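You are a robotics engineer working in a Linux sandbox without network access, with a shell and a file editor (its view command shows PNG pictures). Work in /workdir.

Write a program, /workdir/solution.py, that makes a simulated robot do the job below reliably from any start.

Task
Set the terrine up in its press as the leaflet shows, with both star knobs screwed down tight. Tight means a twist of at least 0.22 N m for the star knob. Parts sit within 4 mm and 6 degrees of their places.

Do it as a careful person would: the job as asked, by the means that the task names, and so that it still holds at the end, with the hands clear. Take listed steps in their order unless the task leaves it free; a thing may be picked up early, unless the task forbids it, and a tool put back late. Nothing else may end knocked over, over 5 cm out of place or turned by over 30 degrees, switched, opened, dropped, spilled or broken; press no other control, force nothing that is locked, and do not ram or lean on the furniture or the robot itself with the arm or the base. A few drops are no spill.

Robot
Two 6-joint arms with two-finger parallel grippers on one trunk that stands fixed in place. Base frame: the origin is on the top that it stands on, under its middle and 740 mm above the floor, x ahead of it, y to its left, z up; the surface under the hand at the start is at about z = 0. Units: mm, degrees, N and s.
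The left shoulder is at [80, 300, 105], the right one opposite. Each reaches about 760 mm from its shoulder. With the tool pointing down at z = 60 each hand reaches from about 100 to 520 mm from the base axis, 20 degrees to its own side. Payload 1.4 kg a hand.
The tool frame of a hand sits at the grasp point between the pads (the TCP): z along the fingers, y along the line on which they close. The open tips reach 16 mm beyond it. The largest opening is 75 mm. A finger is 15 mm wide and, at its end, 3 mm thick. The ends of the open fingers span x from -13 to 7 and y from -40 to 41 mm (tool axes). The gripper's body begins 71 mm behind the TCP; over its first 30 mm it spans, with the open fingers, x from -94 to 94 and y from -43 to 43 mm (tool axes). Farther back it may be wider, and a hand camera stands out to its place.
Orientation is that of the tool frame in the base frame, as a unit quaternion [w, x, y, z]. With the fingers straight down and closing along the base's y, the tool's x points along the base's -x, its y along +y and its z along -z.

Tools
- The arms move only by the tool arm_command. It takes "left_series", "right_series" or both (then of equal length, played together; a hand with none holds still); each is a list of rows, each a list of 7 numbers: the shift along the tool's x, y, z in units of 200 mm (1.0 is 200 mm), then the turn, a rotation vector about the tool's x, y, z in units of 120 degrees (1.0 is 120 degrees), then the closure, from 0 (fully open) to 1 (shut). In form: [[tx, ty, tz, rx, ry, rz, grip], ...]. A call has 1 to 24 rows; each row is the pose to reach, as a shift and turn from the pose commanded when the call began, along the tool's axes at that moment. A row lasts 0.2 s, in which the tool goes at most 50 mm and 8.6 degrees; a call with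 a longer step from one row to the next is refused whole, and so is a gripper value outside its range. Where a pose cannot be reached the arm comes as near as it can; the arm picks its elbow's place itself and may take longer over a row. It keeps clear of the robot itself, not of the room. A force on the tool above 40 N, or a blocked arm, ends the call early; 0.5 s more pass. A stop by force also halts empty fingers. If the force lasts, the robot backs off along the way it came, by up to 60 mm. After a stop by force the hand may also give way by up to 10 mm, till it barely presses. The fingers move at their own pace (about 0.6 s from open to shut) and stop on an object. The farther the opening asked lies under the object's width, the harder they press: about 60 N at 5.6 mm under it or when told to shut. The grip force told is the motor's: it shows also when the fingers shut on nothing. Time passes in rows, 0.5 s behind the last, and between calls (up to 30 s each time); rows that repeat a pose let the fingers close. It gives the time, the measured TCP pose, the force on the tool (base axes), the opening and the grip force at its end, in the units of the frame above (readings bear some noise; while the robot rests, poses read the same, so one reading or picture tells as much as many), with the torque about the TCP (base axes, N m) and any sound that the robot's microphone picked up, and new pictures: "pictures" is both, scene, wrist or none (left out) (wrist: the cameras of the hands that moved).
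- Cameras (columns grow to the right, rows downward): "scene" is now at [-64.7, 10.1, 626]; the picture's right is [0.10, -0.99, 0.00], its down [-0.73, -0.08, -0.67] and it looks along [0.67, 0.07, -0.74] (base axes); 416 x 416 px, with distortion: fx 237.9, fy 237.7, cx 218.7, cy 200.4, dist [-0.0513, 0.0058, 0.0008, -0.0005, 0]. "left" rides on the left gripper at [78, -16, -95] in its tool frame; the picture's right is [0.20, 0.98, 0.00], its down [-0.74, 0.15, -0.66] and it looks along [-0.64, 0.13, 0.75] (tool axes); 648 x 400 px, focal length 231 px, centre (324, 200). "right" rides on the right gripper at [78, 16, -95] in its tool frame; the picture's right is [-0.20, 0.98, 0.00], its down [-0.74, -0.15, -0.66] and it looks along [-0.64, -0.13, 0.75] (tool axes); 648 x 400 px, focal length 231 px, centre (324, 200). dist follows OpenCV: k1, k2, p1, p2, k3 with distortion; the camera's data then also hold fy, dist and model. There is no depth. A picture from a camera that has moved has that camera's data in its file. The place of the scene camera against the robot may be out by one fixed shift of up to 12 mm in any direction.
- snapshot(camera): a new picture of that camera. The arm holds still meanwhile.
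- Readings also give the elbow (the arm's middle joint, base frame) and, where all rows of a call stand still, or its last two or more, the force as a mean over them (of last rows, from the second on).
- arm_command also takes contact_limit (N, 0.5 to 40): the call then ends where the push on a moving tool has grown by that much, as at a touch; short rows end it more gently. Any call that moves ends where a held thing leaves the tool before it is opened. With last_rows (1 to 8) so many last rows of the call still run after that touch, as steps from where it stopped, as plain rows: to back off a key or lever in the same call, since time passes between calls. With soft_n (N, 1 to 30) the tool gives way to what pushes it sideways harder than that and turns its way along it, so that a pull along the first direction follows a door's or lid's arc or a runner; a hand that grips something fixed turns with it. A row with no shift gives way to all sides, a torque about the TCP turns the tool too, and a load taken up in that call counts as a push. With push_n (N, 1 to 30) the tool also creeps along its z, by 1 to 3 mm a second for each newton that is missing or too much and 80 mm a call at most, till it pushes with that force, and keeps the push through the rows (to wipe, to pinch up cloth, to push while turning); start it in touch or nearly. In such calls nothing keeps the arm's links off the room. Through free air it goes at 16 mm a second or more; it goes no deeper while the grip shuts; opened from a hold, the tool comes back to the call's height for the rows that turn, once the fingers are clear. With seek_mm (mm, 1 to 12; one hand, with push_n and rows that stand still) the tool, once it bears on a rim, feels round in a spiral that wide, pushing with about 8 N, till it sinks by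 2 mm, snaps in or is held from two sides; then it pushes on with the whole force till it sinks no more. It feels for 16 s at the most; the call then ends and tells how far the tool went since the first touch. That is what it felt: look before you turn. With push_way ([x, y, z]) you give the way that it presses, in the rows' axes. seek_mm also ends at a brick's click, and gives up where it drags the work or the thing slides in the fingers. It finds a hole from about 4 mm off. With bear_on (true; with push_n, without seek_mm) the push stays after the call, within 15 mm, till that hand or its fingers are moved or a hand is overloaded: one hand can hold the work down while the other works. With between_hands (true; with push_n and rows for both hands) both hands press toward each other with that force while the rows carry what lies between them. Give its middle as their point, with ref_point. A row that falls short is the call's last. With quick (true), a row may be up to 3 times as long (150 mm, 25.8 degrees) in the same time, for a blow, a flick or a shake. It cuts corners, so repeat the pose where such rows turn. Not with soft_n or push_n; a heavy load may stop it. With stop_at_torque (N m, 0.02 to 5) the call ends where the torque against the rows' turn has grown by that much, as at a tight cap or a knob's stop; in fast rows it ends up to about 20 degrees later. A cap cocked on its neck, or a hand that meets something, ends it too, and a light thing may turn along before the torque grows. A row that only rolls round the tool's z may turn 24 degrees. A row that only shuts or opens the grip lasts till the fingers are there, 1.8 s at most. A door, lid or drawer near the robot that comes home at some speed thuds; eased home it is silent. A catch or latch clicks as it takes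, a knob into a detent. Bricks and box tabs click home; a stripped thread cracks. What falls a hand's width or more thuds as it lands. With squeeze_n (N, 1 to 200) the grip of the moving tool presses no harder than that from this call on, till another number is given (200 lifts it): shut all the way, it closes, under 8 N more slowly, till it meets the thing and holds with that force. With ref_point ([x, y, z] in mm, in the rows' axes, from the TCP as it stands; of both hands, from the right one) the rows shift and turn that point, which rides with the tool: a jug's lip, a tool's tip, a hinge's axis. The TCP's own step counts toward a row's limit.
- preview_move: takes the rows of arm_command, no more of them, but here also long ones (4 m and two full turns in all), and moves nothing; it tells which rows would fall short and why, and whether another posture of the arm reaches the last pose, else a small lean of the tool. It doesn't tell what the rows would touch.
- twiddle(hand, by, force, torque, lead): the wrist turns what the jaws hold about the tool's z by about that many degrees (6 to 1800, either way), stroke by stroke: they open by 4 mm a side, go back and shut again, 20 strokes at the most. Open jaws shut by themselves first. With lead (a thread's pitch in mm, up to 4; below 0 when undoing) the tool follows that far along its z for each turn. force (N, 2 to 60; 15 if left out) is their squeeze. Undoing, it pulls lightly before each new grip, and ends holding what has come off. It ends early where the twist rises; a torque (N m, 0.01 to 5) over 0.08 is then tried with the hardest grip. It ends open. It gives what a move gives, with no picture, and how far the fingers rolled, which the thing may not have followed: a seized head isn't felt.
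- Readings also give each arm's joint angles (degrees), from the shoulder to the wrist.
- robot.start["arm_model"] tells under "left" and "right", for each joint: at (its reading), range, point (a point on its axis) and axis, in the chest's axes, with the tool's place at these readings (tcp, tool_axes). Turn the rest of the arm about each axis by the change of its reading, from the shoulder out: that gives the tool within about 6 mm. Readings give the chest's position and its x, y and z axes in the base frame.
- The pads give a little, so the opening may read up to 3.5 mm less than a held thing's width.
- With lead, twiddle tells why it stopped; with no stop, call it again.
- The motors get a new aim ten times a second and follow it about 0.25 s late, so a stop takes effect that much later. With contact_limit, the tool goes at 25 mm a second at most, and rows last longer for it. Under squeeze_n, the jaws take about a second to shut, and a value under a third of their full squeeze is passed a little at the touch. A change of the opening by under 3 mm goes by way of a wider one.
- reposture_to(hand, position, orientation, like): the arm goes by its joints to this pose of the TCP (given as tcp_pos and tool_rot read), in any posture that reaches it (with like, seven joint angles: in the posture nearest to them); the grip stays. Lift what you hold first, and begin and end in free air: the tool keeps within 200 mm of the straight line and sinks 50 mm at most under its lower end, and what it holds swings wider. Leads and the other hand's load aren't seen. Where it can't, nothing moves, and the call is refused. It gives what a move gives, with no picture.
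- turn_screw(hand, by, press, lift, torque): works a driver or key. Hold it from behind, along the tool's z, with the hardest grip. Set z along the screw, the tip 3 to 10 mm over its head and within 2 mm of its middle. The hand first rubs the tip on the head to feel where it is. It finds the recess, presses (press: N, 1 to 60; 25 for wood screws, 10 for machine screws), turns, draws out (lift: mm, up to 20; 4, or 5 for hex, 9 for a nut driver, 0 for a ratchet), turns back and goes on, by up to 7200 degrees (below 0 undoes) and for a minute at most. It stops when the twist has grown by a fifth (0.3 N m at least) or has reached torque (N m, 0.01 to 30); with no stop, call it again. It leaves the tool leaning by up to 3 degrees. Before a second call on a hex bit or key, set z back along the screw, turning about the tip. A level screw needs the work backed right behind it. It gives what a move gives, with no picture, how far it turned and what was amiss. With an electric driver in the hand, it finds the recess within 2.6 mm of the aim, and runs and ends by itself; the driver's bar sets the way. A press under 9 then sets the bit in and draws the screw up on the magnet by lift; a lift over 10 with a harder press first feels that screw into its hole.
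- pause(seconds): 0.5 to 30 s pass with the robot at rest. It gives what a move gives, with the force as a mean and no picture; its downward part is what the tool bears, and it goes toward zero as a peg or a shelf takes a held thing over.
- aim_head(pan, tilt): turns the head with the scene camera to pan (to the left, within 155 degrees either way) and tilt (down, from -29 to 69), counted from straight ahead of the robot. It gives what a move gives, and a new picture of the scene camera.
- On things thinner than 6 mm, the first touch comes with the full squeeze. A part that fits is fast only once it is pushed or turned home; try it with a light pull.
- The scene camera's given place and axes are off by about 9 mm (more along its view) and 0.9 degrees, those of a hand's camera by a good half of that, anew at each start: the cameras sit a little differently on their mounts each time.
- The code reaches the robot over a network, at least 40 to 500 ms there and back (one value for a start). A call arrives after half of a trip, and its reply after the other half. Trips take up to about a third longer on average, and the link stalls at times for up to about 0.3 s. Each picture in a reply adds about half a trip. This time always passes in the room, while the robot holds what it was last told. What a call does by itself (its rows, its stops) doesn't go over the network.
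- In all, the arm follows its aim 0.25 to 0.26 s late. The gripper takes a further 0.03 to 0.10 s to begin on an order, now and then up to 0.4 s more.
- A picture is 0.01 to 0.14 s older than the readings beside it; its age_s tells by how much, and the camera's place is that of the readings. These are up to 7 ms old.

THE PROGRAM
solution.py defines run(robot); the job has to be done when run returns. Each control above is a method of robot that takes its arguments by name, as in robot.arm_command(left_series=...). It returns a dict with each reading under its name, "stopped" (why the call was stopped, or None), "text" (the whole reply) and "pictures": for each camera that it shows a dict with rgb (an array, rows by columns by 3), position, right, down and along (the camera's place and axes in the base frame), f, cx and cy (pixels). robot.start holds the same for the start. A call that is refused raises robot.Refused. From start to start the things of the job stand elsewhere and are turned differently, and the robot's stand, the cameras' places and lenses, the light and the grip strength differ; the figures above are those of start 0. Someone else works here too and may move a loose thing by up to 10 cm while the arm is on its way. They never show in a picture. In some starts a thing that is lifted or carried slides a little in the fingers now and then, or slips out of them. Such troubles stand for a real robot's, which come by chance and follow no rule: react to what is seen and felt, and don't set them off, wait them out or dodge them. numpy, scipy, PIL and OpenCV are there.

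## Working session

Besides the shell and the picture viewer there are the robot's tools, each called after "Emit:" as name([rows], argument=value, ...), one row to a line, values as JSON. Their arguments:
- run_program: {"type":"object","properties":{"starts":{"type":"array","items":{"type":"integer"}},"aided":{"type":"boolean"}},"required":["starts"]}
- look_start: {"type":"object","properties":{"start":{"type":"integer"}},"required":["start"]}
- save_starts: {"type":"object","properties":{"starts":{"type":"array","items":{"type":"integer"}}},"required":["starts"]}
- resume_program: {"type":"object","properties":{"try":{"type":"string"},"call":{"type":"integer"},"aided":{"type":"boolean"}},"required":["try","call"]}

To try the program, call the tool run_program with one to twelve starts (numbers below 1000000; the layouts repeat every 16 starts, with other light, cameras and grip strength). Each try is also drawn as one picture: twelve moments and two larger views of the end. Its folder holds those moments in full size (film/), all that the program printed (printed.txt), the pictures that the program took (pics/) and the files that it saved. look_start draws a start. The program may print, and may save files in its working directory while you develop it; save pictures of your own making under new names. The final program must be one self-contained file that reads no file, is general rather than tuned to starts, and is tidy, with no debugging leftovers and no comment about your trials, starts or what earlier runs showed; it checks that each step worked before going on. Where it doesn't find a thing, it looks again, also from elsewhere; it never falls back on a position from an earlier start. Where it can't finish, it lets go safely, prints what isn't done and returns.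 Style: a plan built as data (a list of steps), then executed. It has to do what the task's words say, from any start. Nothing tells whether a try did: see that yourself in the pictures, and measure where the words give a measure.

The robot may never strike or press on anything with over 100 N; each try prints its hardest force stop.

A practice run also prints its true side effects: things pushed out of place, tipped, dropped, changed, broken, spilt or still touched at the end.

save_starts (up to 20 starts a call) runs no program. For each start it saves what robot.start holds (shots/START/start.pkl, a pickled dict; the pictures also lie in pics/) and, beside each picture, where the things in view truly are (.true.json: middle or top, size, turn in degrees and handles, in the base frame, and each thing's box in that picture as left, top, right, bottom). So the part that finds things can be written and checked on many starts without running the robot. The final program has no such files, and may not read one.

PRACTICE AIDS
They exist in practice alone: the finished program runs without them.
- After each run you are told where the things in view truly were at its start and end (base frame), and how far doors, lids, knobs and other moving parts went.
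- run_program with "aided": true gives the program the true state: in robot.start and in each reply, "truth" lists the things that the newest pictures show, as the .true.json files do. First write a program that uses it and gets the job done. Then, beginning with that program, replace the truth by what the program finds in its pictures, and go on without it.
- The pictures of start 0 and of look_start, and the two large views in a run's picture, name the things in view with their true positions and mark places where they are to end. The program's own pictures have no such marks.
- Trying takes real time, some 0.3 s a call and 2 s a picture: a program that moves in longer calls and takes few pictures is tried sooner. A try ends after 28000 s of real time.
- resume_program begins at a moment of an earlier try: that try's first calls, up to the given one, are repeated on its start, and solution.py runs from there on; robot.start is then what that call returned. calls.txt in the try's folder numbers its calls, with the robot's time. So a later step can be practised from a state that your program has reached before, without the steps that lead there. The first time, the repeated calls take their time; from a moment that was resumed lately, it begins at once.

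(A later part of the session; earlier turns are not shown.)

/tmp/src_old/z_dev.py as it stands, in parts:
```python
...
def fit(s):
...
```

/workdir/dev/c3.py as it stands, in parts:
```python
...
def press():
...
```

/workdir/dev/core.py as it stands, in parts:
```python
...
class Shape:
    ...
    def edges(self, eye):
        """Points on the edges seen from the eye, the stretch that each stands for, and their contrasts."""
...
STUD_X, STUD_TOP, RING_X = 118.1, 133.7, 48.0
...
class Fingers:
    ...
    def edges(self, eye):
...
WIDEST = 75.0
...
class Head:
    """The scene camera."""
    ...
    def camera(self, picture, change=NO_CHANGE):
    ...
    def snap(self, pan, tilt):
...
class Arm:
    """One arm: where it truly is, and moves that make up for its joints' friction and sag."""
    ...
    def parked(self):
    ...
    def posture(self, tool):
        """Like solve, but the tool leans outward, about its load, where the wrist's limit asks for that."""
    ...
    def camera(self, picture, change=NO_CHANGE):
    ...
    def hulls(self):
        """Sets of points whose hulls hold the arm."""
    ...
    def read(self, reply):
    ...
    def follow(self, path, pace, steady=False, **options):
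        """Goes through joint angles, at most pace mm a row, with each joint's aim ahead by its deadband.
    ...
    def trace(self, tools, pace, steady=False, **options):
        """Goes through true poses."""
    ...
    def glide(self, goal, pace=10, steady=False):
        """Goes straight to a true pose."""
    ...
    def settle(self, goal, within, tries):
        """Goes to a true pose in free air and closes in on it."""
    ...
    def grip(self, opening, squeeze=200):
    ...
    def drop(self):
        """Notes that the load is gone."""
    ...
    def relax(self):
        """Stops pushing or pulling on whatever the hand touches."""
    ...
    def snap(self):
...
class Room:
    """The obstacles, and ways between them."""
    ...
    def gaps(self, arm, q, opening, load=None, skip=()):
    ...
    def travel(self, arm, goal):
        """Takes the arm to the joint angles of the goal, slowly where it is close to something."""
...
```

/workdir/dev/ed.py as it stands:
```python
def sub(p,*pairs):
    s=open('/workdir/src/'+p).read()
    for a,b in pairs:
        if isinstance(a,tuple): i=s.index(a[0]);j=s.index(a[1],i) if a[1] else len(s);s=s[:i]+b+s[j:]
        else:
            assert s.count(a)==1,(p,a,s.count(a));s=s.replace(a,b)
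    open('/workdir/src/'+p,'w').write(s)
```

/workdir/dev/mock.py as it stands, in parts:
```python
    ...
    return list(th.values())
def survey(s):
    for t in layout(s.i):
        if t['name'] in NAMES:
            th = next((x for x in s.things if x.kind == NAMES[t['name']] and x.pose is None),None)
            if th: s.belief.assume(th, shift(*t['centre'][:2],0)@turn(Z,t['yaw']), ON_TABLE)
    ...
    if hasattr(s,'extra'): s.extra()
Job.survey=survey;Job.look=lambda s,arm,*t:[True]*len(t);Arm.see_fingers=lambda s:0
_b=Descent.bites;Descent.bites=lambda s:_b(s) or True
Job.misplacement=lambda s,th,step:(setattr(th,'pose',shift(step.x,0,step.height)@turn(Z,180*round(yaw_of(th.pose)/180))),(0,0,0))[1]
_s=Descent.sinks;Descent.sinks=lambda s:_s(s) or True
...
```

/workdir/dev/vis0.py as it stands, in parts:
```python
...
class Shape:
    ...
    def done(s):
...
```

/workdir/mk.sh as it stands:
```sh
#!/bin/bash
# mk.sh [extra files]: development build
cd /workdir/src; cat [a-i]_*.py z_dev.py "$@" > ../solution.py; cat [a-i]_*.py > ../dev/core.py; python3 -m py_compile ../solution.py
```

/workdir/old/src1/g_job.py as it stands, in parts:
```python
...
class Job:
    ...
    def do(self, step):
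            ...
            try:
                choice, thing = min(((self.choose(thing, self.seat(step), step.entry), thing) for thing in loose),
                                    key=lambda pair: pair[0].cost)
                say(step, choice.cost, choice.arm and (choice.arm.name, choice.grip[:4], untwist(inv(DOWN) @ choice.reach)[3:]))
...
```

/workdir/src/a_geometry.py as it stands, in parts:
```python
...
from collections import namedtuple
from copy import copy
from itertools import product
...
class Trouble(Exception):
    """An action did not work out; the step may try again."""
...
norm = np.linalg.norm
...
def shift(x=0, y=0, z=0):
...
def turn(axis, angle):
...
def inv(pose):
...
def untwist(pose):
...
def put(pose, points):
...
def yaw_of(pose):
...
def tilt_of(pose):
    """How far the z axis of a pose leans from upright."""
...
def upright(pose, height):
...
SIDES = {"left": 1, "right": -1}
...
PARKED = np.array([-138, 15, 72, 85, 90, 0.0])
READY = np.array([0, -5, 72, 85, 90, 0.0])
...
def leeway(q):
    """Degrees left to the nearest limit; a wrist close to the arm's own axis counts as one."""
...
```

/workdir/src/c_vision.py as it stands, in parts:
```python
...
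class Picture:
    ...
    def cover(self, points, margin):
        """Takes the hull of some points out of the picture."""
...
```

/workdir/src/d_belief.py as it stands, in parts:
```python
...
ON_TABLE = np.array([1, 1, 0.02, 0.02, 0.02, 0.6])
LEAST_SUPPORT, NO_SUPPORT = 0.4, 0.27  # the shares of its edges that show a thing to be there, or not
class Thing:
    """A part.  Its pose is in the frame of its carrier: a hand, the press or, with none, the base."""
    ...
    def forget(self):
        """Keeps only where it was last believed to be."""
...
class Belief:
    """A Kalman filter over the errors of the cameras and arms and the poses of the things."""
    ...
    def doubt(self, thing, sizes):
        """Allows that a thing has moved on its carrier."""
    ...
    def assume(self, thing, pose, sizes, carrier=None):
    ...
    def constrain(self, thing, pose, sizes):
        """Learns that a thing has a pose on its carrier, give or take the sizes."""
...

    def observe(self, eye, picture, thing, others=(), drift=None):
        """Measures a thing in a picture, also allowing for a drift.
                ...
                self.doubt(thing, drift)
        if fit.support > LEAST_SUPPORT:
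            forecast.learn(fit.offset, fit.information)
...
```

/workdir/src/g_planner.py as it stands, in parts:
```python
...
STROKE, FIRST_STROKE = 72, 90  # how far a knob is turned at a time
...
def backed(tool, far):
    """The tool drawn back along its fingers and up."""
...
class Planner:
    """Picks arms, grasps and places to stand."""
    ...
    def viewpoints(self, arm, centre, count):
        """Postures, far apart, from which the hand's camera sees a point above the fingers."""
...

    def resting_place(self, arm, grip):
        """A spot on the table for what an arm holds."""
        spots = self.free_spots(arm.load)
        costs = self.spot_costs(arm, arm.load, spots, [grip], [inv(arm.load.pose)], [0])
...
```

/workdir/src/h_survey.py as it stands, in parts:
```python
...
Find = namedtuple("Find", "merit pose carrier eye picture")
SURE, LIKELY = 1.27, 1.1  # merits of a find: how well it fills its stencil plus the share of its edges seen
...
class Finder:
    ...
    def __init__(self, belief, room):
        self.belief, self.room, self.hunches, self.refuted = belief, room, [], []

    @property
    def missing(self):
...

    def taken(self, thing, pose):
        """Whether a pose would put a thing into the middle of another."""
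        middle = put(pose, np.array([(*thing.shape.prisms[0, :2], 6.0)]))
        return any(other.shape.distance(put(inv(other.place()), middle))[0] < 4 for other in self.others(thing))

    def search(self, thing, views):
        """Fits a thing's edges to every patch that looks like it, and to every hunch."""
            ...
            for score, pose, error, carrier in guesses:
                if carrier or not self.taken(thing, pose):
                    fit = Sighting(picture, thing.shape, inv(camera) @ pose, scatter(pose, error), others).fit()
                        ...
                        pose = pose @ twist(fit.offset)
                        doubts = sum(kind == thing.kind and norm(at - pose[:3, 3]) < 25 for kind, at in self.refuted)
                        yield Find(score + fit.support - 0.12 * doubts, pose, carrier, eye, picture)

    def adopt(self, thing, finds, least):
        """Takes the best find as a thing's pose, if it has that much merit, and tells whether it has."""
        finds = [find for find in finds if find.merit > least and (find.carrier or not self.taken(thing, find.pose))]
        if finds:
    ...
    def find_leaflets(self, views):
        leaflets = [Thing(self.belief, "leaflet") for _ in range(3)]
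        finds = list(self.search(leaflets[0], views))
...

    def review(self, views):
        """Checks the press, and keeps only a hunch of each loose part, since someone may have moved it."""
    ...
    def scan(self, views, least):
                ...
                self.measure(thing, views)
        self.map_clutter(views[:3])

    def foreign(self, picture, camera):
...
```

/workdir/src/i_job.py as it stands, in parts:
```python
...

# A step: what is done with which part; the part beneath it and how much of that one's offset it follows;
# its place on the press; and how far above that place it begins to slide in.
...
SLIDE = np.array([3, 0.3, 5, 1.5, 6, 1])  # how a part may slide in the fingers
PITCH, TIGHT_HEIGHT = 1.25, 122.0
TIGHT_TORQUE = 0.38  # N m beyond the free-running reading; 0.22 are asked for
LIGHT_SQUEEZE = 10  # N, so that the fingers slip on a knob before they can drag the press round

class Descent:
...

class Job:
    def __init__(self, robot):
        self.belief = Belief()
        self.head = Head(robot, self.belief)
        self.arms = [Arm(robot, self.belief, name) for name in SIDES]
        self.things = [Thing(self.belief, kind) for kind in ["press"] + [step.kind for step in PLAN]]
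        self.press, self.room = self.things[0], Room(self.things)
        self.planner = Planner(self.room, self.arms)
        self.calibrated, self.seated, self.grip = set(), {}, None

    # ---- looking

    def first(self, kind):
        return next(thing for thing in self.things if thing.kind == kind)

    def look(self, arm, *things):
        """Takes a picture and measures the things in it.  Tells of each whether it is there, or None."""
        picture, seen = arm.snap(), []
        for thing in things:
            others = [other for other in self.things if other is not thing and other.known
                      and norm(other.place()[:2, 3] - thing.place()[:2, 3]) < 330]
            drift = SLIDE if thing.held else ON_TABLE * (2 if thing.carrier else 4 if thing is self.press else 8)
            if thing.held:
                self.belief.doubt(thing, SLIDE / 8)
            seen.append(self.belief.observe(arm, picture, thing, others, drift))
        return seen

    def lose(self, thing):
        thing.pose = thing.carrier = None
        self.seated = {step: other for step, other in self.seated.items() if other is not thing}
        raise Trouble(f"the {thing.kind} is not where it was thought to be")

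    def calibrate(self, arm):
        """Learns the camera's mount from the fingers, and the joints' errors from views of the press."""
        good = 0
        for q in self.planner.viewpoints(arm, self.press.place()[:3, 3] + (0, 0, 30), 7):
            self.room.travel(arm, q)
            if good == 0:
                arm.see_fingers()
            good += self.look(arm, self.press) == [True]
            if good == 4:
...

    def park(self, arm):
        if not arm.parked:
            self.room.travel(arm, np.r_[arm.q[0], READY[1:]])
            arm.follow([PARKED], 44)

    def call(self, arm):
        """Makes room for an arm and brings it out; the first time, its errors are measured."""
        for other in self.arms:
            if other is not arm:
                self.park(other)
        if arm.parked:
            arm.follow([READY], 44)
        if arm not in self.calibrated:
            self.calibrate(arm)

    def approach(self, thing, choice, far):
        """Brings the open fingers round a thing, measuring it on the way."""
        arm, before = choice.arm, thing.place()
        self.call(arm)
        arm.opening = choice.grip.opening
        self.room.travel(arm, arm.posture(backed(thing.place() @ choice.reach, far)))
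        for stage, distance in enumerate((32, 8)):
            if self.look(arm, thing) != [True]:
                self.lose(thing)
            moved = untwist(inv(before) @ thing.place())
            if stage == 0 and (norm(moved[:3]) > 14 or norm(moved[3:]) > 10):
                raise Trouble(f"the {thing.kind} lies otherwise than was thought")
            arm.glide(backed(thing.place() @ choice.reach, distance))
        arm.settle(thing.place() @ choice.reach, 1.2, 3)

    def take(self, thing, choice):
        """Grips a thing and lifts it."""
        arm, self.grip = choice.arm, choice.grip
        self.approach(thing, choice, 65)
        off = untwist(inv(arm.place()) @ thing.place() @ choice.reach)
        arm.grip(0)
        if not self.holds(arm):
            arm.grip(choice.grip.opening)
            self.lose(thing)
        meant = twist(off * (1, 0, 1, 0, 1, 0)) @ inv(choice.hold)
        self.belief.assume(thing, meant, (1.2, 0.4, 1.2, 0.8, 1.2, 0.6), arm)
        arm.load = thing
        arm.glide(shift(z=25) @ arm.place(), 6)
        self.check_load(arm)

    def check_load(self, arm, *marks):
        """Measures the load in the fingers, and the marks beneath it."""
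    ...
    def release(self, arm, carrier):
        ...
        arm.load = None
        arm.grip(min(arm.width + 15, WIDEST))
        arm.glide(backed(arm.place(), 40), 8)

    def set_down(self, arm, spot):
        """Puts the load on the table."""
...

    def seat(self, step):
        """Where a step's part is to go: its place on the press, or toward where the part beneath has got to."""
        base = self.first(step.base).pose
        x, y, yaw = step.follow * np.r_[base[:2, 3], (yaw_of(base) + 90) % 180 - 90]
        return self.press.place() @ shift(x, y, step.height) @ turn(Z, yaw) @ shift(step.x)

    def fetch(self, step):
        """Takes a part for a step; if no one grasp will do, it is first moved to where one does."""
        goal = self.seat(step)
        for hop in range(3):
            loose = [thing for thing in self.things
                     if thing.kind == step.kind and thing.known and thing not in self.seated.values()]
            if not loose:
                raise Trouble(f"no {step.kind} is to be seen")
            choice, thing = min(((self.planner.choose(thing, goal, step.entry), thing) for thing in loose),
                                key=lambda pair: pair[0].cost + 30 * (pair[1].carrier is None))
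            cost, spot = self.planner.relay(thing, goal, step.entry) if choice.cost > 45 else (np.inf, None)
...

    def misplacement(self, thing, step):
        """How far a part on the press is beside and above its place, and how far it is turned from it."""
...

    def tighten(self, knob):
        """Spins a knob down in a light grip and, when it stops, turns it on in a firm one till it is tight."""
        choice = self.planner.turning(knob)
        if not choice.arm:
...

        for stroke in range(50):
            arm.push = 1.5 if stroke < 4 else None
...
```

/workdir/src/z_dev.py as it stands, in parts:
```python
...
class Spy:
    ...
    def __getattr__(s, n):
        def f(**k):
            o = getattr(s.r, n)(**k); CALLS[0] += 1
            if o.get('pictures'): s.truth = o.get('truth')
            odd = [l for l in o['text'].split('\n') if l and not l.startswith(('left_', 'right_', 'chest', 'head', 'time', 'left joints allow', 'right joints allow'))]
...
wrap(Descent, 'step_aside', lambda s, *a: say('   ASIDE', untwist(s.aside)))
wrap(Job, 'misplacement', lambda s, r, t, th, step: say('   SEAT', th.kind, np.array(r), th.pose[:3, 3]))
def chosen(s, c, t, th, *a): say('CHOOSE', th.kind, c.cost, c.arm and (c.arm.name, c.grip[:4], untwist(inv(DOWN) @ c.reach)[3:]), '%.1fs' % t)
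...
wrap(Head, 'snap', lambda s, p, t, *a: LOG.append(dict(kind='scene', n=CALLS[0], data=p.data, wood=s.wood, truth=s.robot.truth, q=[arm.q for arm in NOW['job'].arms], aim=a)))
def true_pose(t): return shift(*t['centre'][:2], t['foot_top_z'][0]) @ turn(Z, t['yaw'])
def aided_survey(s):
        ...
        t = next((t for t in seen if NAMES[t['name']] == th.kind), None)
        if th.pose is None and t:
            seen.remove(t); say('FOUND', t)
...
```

```bash
cd /workdir/dev; cat > /tmp/e.py <<'E'
from ed import sub
sub('d_belief.py',
('others=(), drift=None):','others=(), drift=None, least=LEAST_SUPPORT):'),
('        if fit.support > LEAST_SUPPORT:','        if fit.support > least:'))
sub('h_survey.py',
('''        self.belief, self.room, self.hunches, self.refuted = belief, room, [], []
''','''        self.belief, self.room, self.hunches, self.refuted = belief, room, [], []
        self.leaflets = [Thing(belief, "leaflet") for _ in range(3)]
'''),
('''    def search(self''','''    def doubts(self, thing, pose):
        """How often a close look has not shown such a thing there."""
        return sum(kind == thing.kind and norm(place - pose[:3, 3]) < 25 for kind, place in self.refuted)

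    def search(self'''),
('''                        doubts = sum(kind == thing.kind and norm(at - pose[:3, 3]) < 25 for kind, at in self.refuted)
                        yield Find(score + fit.support - 0.12 * doubts, pose, carrier, eye, picture)''',
'''                        yield Find(score + fit.support - 0.12 * self.doubts(thing, pose), pose, carrier, eye, picture)'''),
(('        leaflets = [Thing(self.belief','    def review'),'''        """Adds the leaflets that stand about to the obstacles, once."""
        finds = list(self.search(self.leaflets[0], views)) if self.leaflets else []
        while self.leaflets:
            leaflet = self.leaflets.pop()
            if self.adopt(leaflet, finds, SURE):
                self.room.things.append(leaflet)

'''),
('        self.map_clutter(views[:3])\n',''))
sub('g_planner.py',
('''    def resting_place(self, arm, grip):
        """A spot on the table for what an arm holds."""
''','''    def resting_place(self, arm, grip):
        """A spot on the table for what an arm holds."""
'''))
sub('i_job.py',
(('# A step:','SLIDE ='),'''# A step: what is done with which part; the part beneath it and how much of its play in that one may be used;
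# its place on the press; and how far above that place it begins to slide in.
Step = namedtuple("Step", "action kind base play x height entry")
PLAN = [
    Step("place", "tray", "press", 0, 0, 11, 8),
    Step("place", "mould", "tray", 1, 0, 15, 16),
    Step("place", "plate", "mould", (0.8, 0.2), 0, 60, 15),
    Step("place", "block", "plate", 1.2, -RING_X, 70, 7.5),
    Step("place", "block", "plate", 1.2, RING_X, 70, 7.5),
    Step("place", "bar", "press", 0, 0, 110, 24),
    Step("fasten", "knob", "press", 0, -STUD_X, 130, 4),
    Step("fasten", "knob", "press", 0, STUD_X, 130, 4),
]
TRIES = 10
HEAD_VIEWS, MORE_HEAD_VIEWS = ((0, 52), (32, 52), (-32, 52)), ((0, 69), (60, 55), (-60, 55))
HAND_VIEWS = ((520, 80), (500, 380), (230, 120))  # the points that the left hand looks at, and mirrored the right
'''),
(('class Job:','    def calibrate'),'''class Job:
    def __init__(self, robot):
        self.belief = Belief()
        self.head = Head(robot, self.belief)
        self.arms = [Arm(robot, self.belief, name) for name in SIDES]
        self.things = [Thing(self.belief, kind) for kind in ["press"] + [step.kind for step in PLAN]]
        self.press, self.room = self.things[0], Room(self.things)
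        self.planner, self.finder = Planner(self.room, self.arms), Finder(self.belief, self.room)
        self.calibrated, self.done, self.grip = set(), {}, None

    # ---- looking

    def first(self, kind):
        return next(thing for thing in self.things if thing.kind == kind)

    def unused(self, kind):
        """The parts of a kind that no step is done with; one that has got onto the press goes before the others."""
        parts = [thing for thing in self.things
                 if thing.kind == kind and thing.known and thing not in self.done.values()]
        return [thing for thing in parts if thing.place()[2, 3] > 30] or parts

    def look(self, arm, *things, least=LEAST_SUPPORT):
        """Takes a picture and measures the things in it.  Tells of each whether it is there, or None."""
        picture, seen = arm.snap(), []
        for thing in things:
            others = [other for other in self.finder.others(thing)
                      if norm(other.place()[:2, 3] - thing.place()[:2, 3]) < 330]
            drift = SLIDE if thing.held else ON_TABLE * (2 if thing.carrier else 4 if thing is self.press else 8)
            if thing.held:
                self.belief.doubt(thing, SLIDE / 8)
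            seen.append(self.belief.observe(arm, picture, thing, others, drift, least))
        return seen

    def lose(self, thing):
        self.finder.refuted.append((thing.kind, thing.place()[:3, 3]))
        thing.forget()
        raise Trouble(f"the {thing.kind} is not where it was thought to be")

    def head_views(self, aims):
        pictures = [self.head.snap(pan, tilt) for pan, tilt in aims]
        for picture, arm in product(pictures, self.arms):
            for hull in arm.hulls():
                picture.cover(put(inv(self.head.camera(picture)), hull), 1)
        return [(self.head, picture) for picture in pictures]

    def further_views(self):
        """Yields views from ever other places: the head's first, then the hands'."""
        yield self.head_views(MORE_HEAD_VIEWS)
        if self.press.known and not any(arm.load for arm in self.arms):
            for arm in self.arms:
                self.call(arm)
                for centre in [self.press.place()[:3, 3] + (0, 0, 60)] + [(x, y * arm.side, 0) for x, y in HAND_VIEWS]:
                    for q in self.planner.viewpoints(arm, centre, 2):
                        self.room.travel(arm, q)
                        yield [(arm, arm.snap())]

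    def survey(self, step):
        """Finds the things afresh.  The part of the step may also have got onto the press."""
        for arm in self.arms:
            self.park(arm)
        finder, overview, further = self.finder, self.head_views(HEAD_VIEWS), self.further_views()
        finder.hunches = [(step.kind, self.seat(step), self.press)] if self.press.known else []
        finder.find_leaflets(overview)
        finder.review(overview)
        finder.scan(overview, SURE)
        finder.map_clutter(overview)
        views = list(overview)
        while finder.missing and (more := next(further, None)):
            finder.scan(more, SURE)
            views += more
        finder.scan(views, LIKELY)
        finder.map_clutter(overview)
        if not self.press.known:
            raise Trouble("the press is not to be seen")

    def inspect(self, thing):
        """Measures a part on the press afresh, from two sides."""
        arm, seen = self.call_any(), []
        self.belief.doubt(thing, ON_TABLE + ASKEW / 2)
        for q in self.planner.viewpoints(arm, thing.place()[:3, 3], 2):
            self.room.travel(arm, q)
            seen += self.look(arm, self.press, thing)[1:]
        if True not in seen:
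            self.lose(thing)

'''),
(('    def park','    def take'),'''    def park(self, arm):
        """Takes an arm out of the way; with a load it only swings outward."""
        if arm.load:
            self.room.travel(arm, np.r_[-50, READY[1:]])
        elif not arm.parked:
            self.room.travel(arm, np.r_[arm.q[0], READY[1:]])
            arm.follow([PARKED], 44)

    def call(self, arm):
        """Makes room for an arm and brings it out; the first time, its errors are measured."""
        for other in self.arms:
            if other is not arm:
                self.park(other)
        if arm.parked:
            arm.follow([READY], 44)
        if arm not in self.calibrated:
            self.calibrate(arm)

    def call_any(self):
        """Calls the arm that is out already, or else the one nearer to the press."""
        arm = min(self.arms, key=lambda arm: (arm.parked, -arm.side * self.press.place()[1, 3]))
        self.call(arm)
        return arm

    def withdraw(self, arm, far):
        """Draws a hand back, or lifts its load, in a way that is within its reach."""
        ways = [backed(arm.place(), far), arm.place() @ shift(z=-far)] * (not arm.load)
        for goal in ways + [shift(z=far) @ arm.place(), shift(z=far / 2) @ arm.place()]:
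            if leeway(arm.posture(goal)) > -2:
                return arm.glide(goal, 6 if arm.load else 8)

    def approach(self, thing, choice, far):
        """Brings the open fingers round a thing, measuring it on the way."""
        arm, before = choice.arm, thing.place()
        self.call(arm)
        arm.opening = choice.grip.opening
        self.room.travel(arm, arm.posture(backed(thing.place() @ choice.reach, far)))
        # A long part that has been moved lengthwise still shows many of its edges.
        wary = thing.part.turns == 2 and not self.finder.doubts(thing, before)
        for distance, least in ((32, 0.6 if wary else LEAST_SUPPORT), (8, LEAST_SUPPORT)):
            if self.look(arm, thing, least=least) != [True]:
                self.lose(thing)
            moved = untwist(inv(before) @ thing.place())
            if distance > 8 and (norm(moved[:3]) > 14 or norm(moved[3:]) > 10):
                raise Trouble(f"the {thing.kind} lies otherwise than was thought")
            arm.glide(backed(thing.place() @ choice.reach, distance))
        arm.settle(thing.place() @ choice.reach, 1.2, 3)

'''),
('''        arm.glide(shift(z=25) @ arm.place(), 6)
        self.check_load(arm)

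''','''        self.withdraw(arm, 25)
        self.check_load(arm)

'''),
('''        arm.grip(min(arm.width + 15, WIDEST))
        arm.glide(backed(arm.place(), 40), 8)

    def set_down''','''        arm.grip(min(arm.width + 15, WIDEST))
        self.withdraw(arm, 40)

    def set_down'''),
(('    def seat','            choice, thing = min'),'''    def seat(self, step):
        """Where a step's part is to go: as near its place on the press as its play in the part beneath allows."""
        base = inv(self.press.place()) @ self.first(step.base).place()
        yaw = (yaw_of(base) + 90) % 180 - 90
        off = base[:2, 3] + (0, step.x * np.radians(yaw))
        x, y = np.sign(off) * np.maximum(abs(off) - step.play, 0)
        return self.press.place() @ shift(step.x + x, y, step.height) @ turn(Z, yaw)

    def fetch(self, step):
        """Takes a part for a step; if no one grasp will do, it is first moved to where one does."""
        goal = self.seat(step)
        for hop in range(3):
            loose = self.unused(step.kind)
            if not loose:
                raise Trouble(f"no {step.kind} is to be seen")
'''),
('key=lambda pair: pair[0].cost + 30 * (pair[1].carrier is None))','key=lambda pair: pair[0].cost)'),
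(('    def misplacement','    def tighten'),'''    def sits_well(self, thing, step):
        offset = shift(-step.x, 0, -step.height) @ thing.pose
        yaw = (yaw_of(offset) + 90) % 180 - 90 if thing.part.turns == 2 else 0
        return norm(offset[:2, 3]) < 3.5 and offset[2, 3] < max(4, step.entry / 3) and np.hypot(yaw, tilt_of(offset)) < 5

    def in_place(self, step):
        """The step's part if, after some trouble, it proves to sit in its place all the same."""
        for thing in self.unused(step.kind):
            if thing.carrier is self.press:
                self.inspect(thing)
                if self.sits_well(thing, step):
                    return thing
        return None

    # ---- the actions of the plan, which return their part

    def place(self, step):
        """Sets a part in its place and checks in a picture that it sits there."""
        thing = self.in_place(step)
        if not thing:
            arm = self.fetch(step)
            thing = arm.load
            self.insert(arm, step, Descent.sinks)
            self.release(arm, self.press)
            seen = self.look(arm, *dict.fromkeys([self.press, self.first(step.base)]), thing)[-1]
            if not (seen and self.sits_well(thing, step)):
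                raise Trouble(f"the {step.kind} is not seen to sit well")
        self.belief.constrain(thing, upright(thing.pose, step.height), (9, 9, 0.4, 0.3, 0.3, 9))
        return thing

    def fasten(self, step):
        """Starts a knob on its stud and screws it tight."""
        knob = self.in_place(step)
        if not knob:
            arm = self.fetch(step)
            knob = arm.load
            self.insert(arm, step, Descent.bites)
            self.release(arm, self.press)
            self.belief.assume(knob, shift(step.x, 0, step.height) @ turn(Z, yaw_of(knob.pose)),
                               (0.4, 0.4, 1, 0.5, 0.5, 4), self.press)
            self.look(arm, self.press, knob)
        if not self.tighten(knob):
            self.belief.assume(knob, self.seat(step) @ turn(Z, yaw_of(knob.pose)), ON_TABLE + ASKEW)
            raise Trouble("the knob has not taken to its thread")
        return knob

'''),
(('        """Spins a knob down','        choice = self.planner.turning'),'''        """Spins a knob down in a light grip and, when it stops, turns it on in a firm one.  Tells if it is tight."""
'''),
(('        for stroke in range(50)',None),'''        for stroke in range(STROKES + 6):
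            arm.push = 1.5 if stroke < 4 else None
            torque = swing(0, STROKE, 0, squeeze_n=LIGHT_SQUEEZE)
            arm.push = None
            if not self.holds(arm):
                self.lose(knob)
            knob.pose[2, 3] = max(knob.pose[2, 3] - PITCH * STROKE / 360, TIGHT_HEIGHT)
            idle = np.clip(np.median(free), 0.04, 0.15) if free else 0.1
            free.append(torque)
            if torque > idle + 0.17 or stroke >= STROKES:
                swing(STROKE, STROKE / 2, 56)
                arm.grip(0)
                for angle in np.arange(STROKE / 2, STROKE, 1.2):
                    if swing(angle, angle + 1.2, 0) > idle + TIGHT_TORQUE:
                        arm.relax()
                        arm.grip(56)
                        self.withdraw(arm, 40)
                        return True
            swing(STROKE, 0, 56)
        return False

    # ---- going through the plan

    def free_hands(self):
        """After trouble, gets the hands and their loads clear of the work."""
        for arm in self.arms:
            arm.push = None
            if not arm.load and arm.opening < WIDEST:
                arm.grip(min(max(arm.width + 15 * (arm.opening == 0), arm.opening), WIDEST))
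            if not arm.parked and self.room.gaps(arm, arm.q, arm.width, arm.load) < 22:
                self.withdraw(arm, 30)
            if arm.load:
                self.check_load(arm)

    def put_loads_down(self):
        for arm in self.arms:
            if arm.load:
                self.set_down(arm, self.planner.resting_place(arm, self.grip))

    def carry_out(self, step):
        """Does a step, trying again after trouble, and tells whether it is done."""
        for attempt in range(TRIES):
            self.planner.whim = 2.0 * attempt
            try:
                if attempt:
                    self.free_hands()
                if self.finder.missing:
                    self.survey(step)
                self.put_loads_down()
                if not self.calibrated:
                    self.call_any()
                self.done[step] = getattr(self, step.action)(step)
                return True
            except Trouble as trouble:
                print(f"To {step.action} the {step.kind}: {trouble}.")
        return False

    def stand_down(self):
        """Leaves the hands empty and clear.  A load for which there is no room is lowered till it touches."""
        for attempt in range(6):
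            with suppress(Trouble):
                for arm in self.arms:
                    if arm.load and attempt > 2:
                        with suppress(Trouble):
                            arm.trace(shift(z=-np.arange(3, arm.place()[2, 3] + 3, 3)) @ arm.place(), 5, contact_limit=12)
                        arm.drop()
                if attempt or len(self.done) < len(PLAN):
                    self.free_hands()
                    self.put_loads_down()
                for arm in self.arms:
                    self.park(arm)
                return
        print("The hands could not be parked.")

    def run(self):
        for arm in self.arms:
            with suppress(Trouble):
                arm.follow([np.r_[arm.q[0], READY[1:]], PARKED], 44)
        for step in PLAN:
            if not self.carry_out(step):
                break
        self.stand_down()
        left = [f"{step.action} the {step.kind}" for step in PLAN if step not in self.done]
        print("Not done: " + ", ".join(left) + "." if left else "The terrine is in its press and both knobs are tight.")


def run(robot):
    Job(robot).run()
'''),
('PITCH, TIGHT_HEIGHT = 1.25, 122.0\n','PITCH, TIGHT_HEIGHT = 1.25, 122.0\nSTROKES = 34  # so many are enough to run a knob down\n'))
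sub('a_geometry.py',('from copy','from contextlib import suppress\nfrom copy'))
sub('z_dev.py',
("wrap(Job, 'misplacement', lambda s, r, t, th, step: say('   SEAT', th.kind, np.array(r), th.pose[:3, 3]))",
 "wrap(Job, 'sits_well', lambda s, r, t, th, step: say('   SEAT', th.kind, r, th.pose[:3, 3], 'yaw %.1f tilt %.1f' % (yaw_of(th.pose), tilt_of(th.pose))))"),
("            o = getattr(s.r, n)(**k); CALLS[0] += 1\n","            if CALLS[0] > 950: raise SystemExit('too long')\n            o = getattr(s.r, n)(**k); CALLS[0] += 1\n"),
(('def true_pose','def run'),'''_adopt = Finder.adopt
def adopt(s, thing, finds, least):
    finds = sorted(finds, key=lambda f: -f.merit); r = _adopt(s, thing, finds, least)
    say('ADOPT', thing.kind, least, r and (thing.place()[:3, 3], round(yaw_of(thing.place())), round(tilt_of(thing.place()))), *['%.2f%s' % (f.merit, f.pose[:3, 3].round().astype(int)) for f in finds[:5]])
    return r
Finder.adopt = adopt
wrap(Arm, 'snap', lambda s, p, t: LOG.append(dict(kind='wrist', n=CALLS[0], h=s.name, data=p.data, wood=s.wood, covered=np.packbits(p.covered), camera=s.camera(p))))
'''))
E
PYTHONPATH=. python3 /tmp/e.py; ../mk.sh
python3 - <<'E'
s=open('/workdir/dev/mock.py').read()
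s=s.replace("def survey(s):","def survey(s,step):").replace("and x.pose is None","and not x.found").replace("if th.pose is None","if not th.found").replace("lambda s,arm,*t:","lambda s,arm,*t,**k:")
s=s.replace("Job.misplacement=lambda s,th,step:(setattr(th,'pose',shift(step.x,0,step.height)@turn(Z,180*round(yaw_of(th.pose)/180))),(0,0,0))[1]","Job.sits_well=lambda s,th,step:(setattr(th,'pose',shift(step.x,0,step.height)@turn(Z,180*round(yaw_of(th.pose)/180))),True)[1]")
open('/workdir/dev/mock.py','w').write(s)
E
time bash mockall.sh
```

```text
tray l 15/12 | mould l 30/18 | plate r 17/24 | block r 11/18 | block r 13/18 | bar r 36/30 | knob r 13/18 | turn r 7/18 | knob l 34/42 | turn l 20/36 | The terrine is in its press and both knobs are tight.
== start 0 calls 183 rows 1641 cpu 7
tray r 15/0 | relay 22 mould l 12/30 | mould r 13/0 | plate r 29/30 | block r 12/18 | block r 13/12 | bar r 23/18 | knob r 14/18 | turn r 8/18 | knob r 17/24 | turn r 11/24 | The terrine is in its press and both knobs are tight.
== start 1 calls 198 rows 1853 cpu 9
tray l 14/12 | mould l 10/0 | plate r 16/18 | block r 13/24 | block r 12/12 | bar r 20/18 | knob l 17/18 | turn l 7/18 | knob r 21/24 | turn r 7/18 | The terrine is in its press and both knobs are tight.
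== start 2 calls 185 rows 1702 cpu 10
tray l 15/12 | mould l 33/18 | plate r 37/48 | block l 17/24 | block l 30/42 | bar l 33/36 | knob r 34/42 | turn r 20/36 | knob l 20/24 | turn l 11/24 | The terrine is in its press and both knobs are tight.
== start 3 calls 197 rows 1835 cpu 7
tray l 18/12 | relay 57 mould l 42/25 | mould r 13/0 | plate r 18/30 | block r 12/18 | block r 12/12 | bar r 20/18 | knob r 25/36 | turn l 15/18 | knob r 16/18 | turn r 7/18 | The terrine is in its press and both knobs are tight.
== start 4 calls 206 rows 1902 cpu 8
tray l 19/6 | relay 32 mould l 21/42 | mould l 10/0 | plate r 20/30 | block r 14/24 | block l 15/18 | bar l 19/18 | knob l 21/30 | turn l 15/30 | knob r 16/18 | turn r 7/18 | The terrine is in its press and both knobs are tight.
== start 5 calls 207 rows 1888 cpu 8
tray l 14/6 | mould l 32/18 | plate r 29/30 | block l 15/18 | block l 16/6 | bar l 19/12 | knob l 13/18 | turn l 7/18 | knob r 20/18 | turn r 8/18 | The terrine is in its press and both knobs are tight.
== start 6 calls 192 rows 1773 cpu 9
tray l 15/12 | mould l 32/18 | plate r 20/30 | block r 13/18 | block r 19/30 | bar l 36/36 | knob r 20/24 | turn r 11/24 | knob l 20/24 | turn l 9/18 | The terrine is in its press and both knobs are tight.
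== start 7 calls 192 rows 1759 cpu 9
tray l 15/6 | mould l 31/18 | plate r 20/30 | block l 17/24 | block r 18/24 | bar l 20/12 | knob l 30/42 | turn l 19/36 | knob r 28/36 | turn l 14/18 | The terrine is in its press and both knobs are tight.
== start 8 calls 198 rows 1838 cpu 7
tray l 14/6 | mould l 9/0 | plate r 18/18 | block l 15/18 | block r 19/12 | bar l 21/12 | knob l 13/18 | turn l 7/18 | knob l 14/18 | turn l 7/18 | The terrine is in its press and both knobs are tight.
== start 9 calls 192 rows 1783 cpu 6
tray l 19/0 | relay 20 mould l 8/6 | mould r 12/0 | plate r 13/12 | block r 11/12 | block r 12/18 | bar r 22/24 | knob r 14/18 | turn r 7/18 | knob r 16/18 | turn r 8/18 | The terrine is in its press and both knobs are tight.
== start 10 calls 195 rows 1729 cpu 12
tray l 18/12 | mould l 33/8 | plate r 15/12 | block r 11/12 | block r 11/18 | bar r 17/12 | knob r 17/24 | turn r 11/24 | knob r 13/18 | turn r 6/18 | The terrine is in its press and both knobs are tight.
== start 11 calls 187 rows 1690 cpu 6
tray l 16/6 | mould l 21/6 | plate r 23/30 | block l 14/18 | block r 15/18 | bar l 23/18 | knob l 14/18 | turn l 7/18 | knob r 21/24 | turn r 11/18 | The terrine is in its press and both knobs are tight.
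== start 12 calls 195 rows 1849 cpu 6
tray r 14/12 | relay 28 mould l 17/36 | mould r 12/0 | plate r 12/12 | block r 11/18 | block r 12/12 | bar r 18/12 | knob r 15/18 | turn r 8/18 | knob r 13/18 | turn r 6/18 | The terrine is in its press and both knobs are tight.
== start 13 calls 194 rows 1713 cpu 7
tray l 14/6 | mould l 12/6 | plate l 14/18 | block l 11/18 | block r 16/24 | bar r 22/18 | knob r 17/24 | turn r 10/18 | knob l 24/30 | turn l 9/18 | The terrine is in its press and both knobs are tight.
== start 14 calls 186 rows 1689 cpu 8
tray r 19/24 | relay 24 mould l 14/30 | mould r 13/0 | plate r 13/12 | block r 11/18 | block r 12/12 | bar r 18/12 | knob r 16/18 | turn r 7/18 | knob r 13/18 | turn r 7/18 | The terrine is in its press and both knobs are tight.
== start 15 calls 193 rows 1713 cpu 16
real	1m14.199s
user	1m45.915s
sys	0m2.769s
```

```bash
cd /workdir/dev; cat > /tmp/e.py <<'E'
from ed import sub
sub('h_survey.py',
('''        """Whether a pose would put a thing into the middle of another."""
        middle = put(pose, np.array([(*thing.shape.prisms[0, :2], 6.0)]))
        return any(other.shape.distance(put(inv(other.place()), middle))[0] < 4 for other in self.others(thing))''',
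'''        """Whether a pose would put a thing into the middle of another; on the press only its twin counts."""
        middle = put(pose, np.array([(*thing.shape.prisms[0, :2], 6.0)]))
        return any(other.shape.distance(put(inv(other.place()), middle))[0] < 4
                   for other in self.others(thing) if pose[2, 3] < 5 or other.kind == thing.kind)'''),
('if carrier or not self.taken(thing, pose):','if not self.taken(thing, pose):'),
('(find.carrier or not self.taken(thing, find.pose))','not self.taken(thing, find.pose)'),
('if pose[2, 3] < 5 or other.kind','if pose[2, 3] < 8 or thing.kind == "leaflet" or other.kind'))
E
PYTHONPATH=. python3 /tmp/e.py; ../mk.sh; python3 ts.py 0 35 | cut -c1-220
```

```text
t0 L(628,-52,-90)1.54/0.87 pr 1.68/1.09 tr 1.69/0.90 mo 1.67/0.81 ba 1.56/1.41 pl 1.48/1.03 bl 1.67,1.81/1.03 kn 1.72,1.71/1.02 err [5 4 6 5 7 7 7 5 6] [1.1 5.8 0.6] 14s
35 L(610,45,-87)1.46 L(643,-823,-87)1.41/0.84 pr 1.63/1.03 tr 1.62/0.00 mo 1.66/0.77 ba 1.81/1.57 pl 1.51/1.07 bl 1.78,1.67/0.99 kn 1.68,1.67/0.92 err [ 9  9 11  7 10  8  6  5  6] [6.9 1.4 0.7] 13s
```

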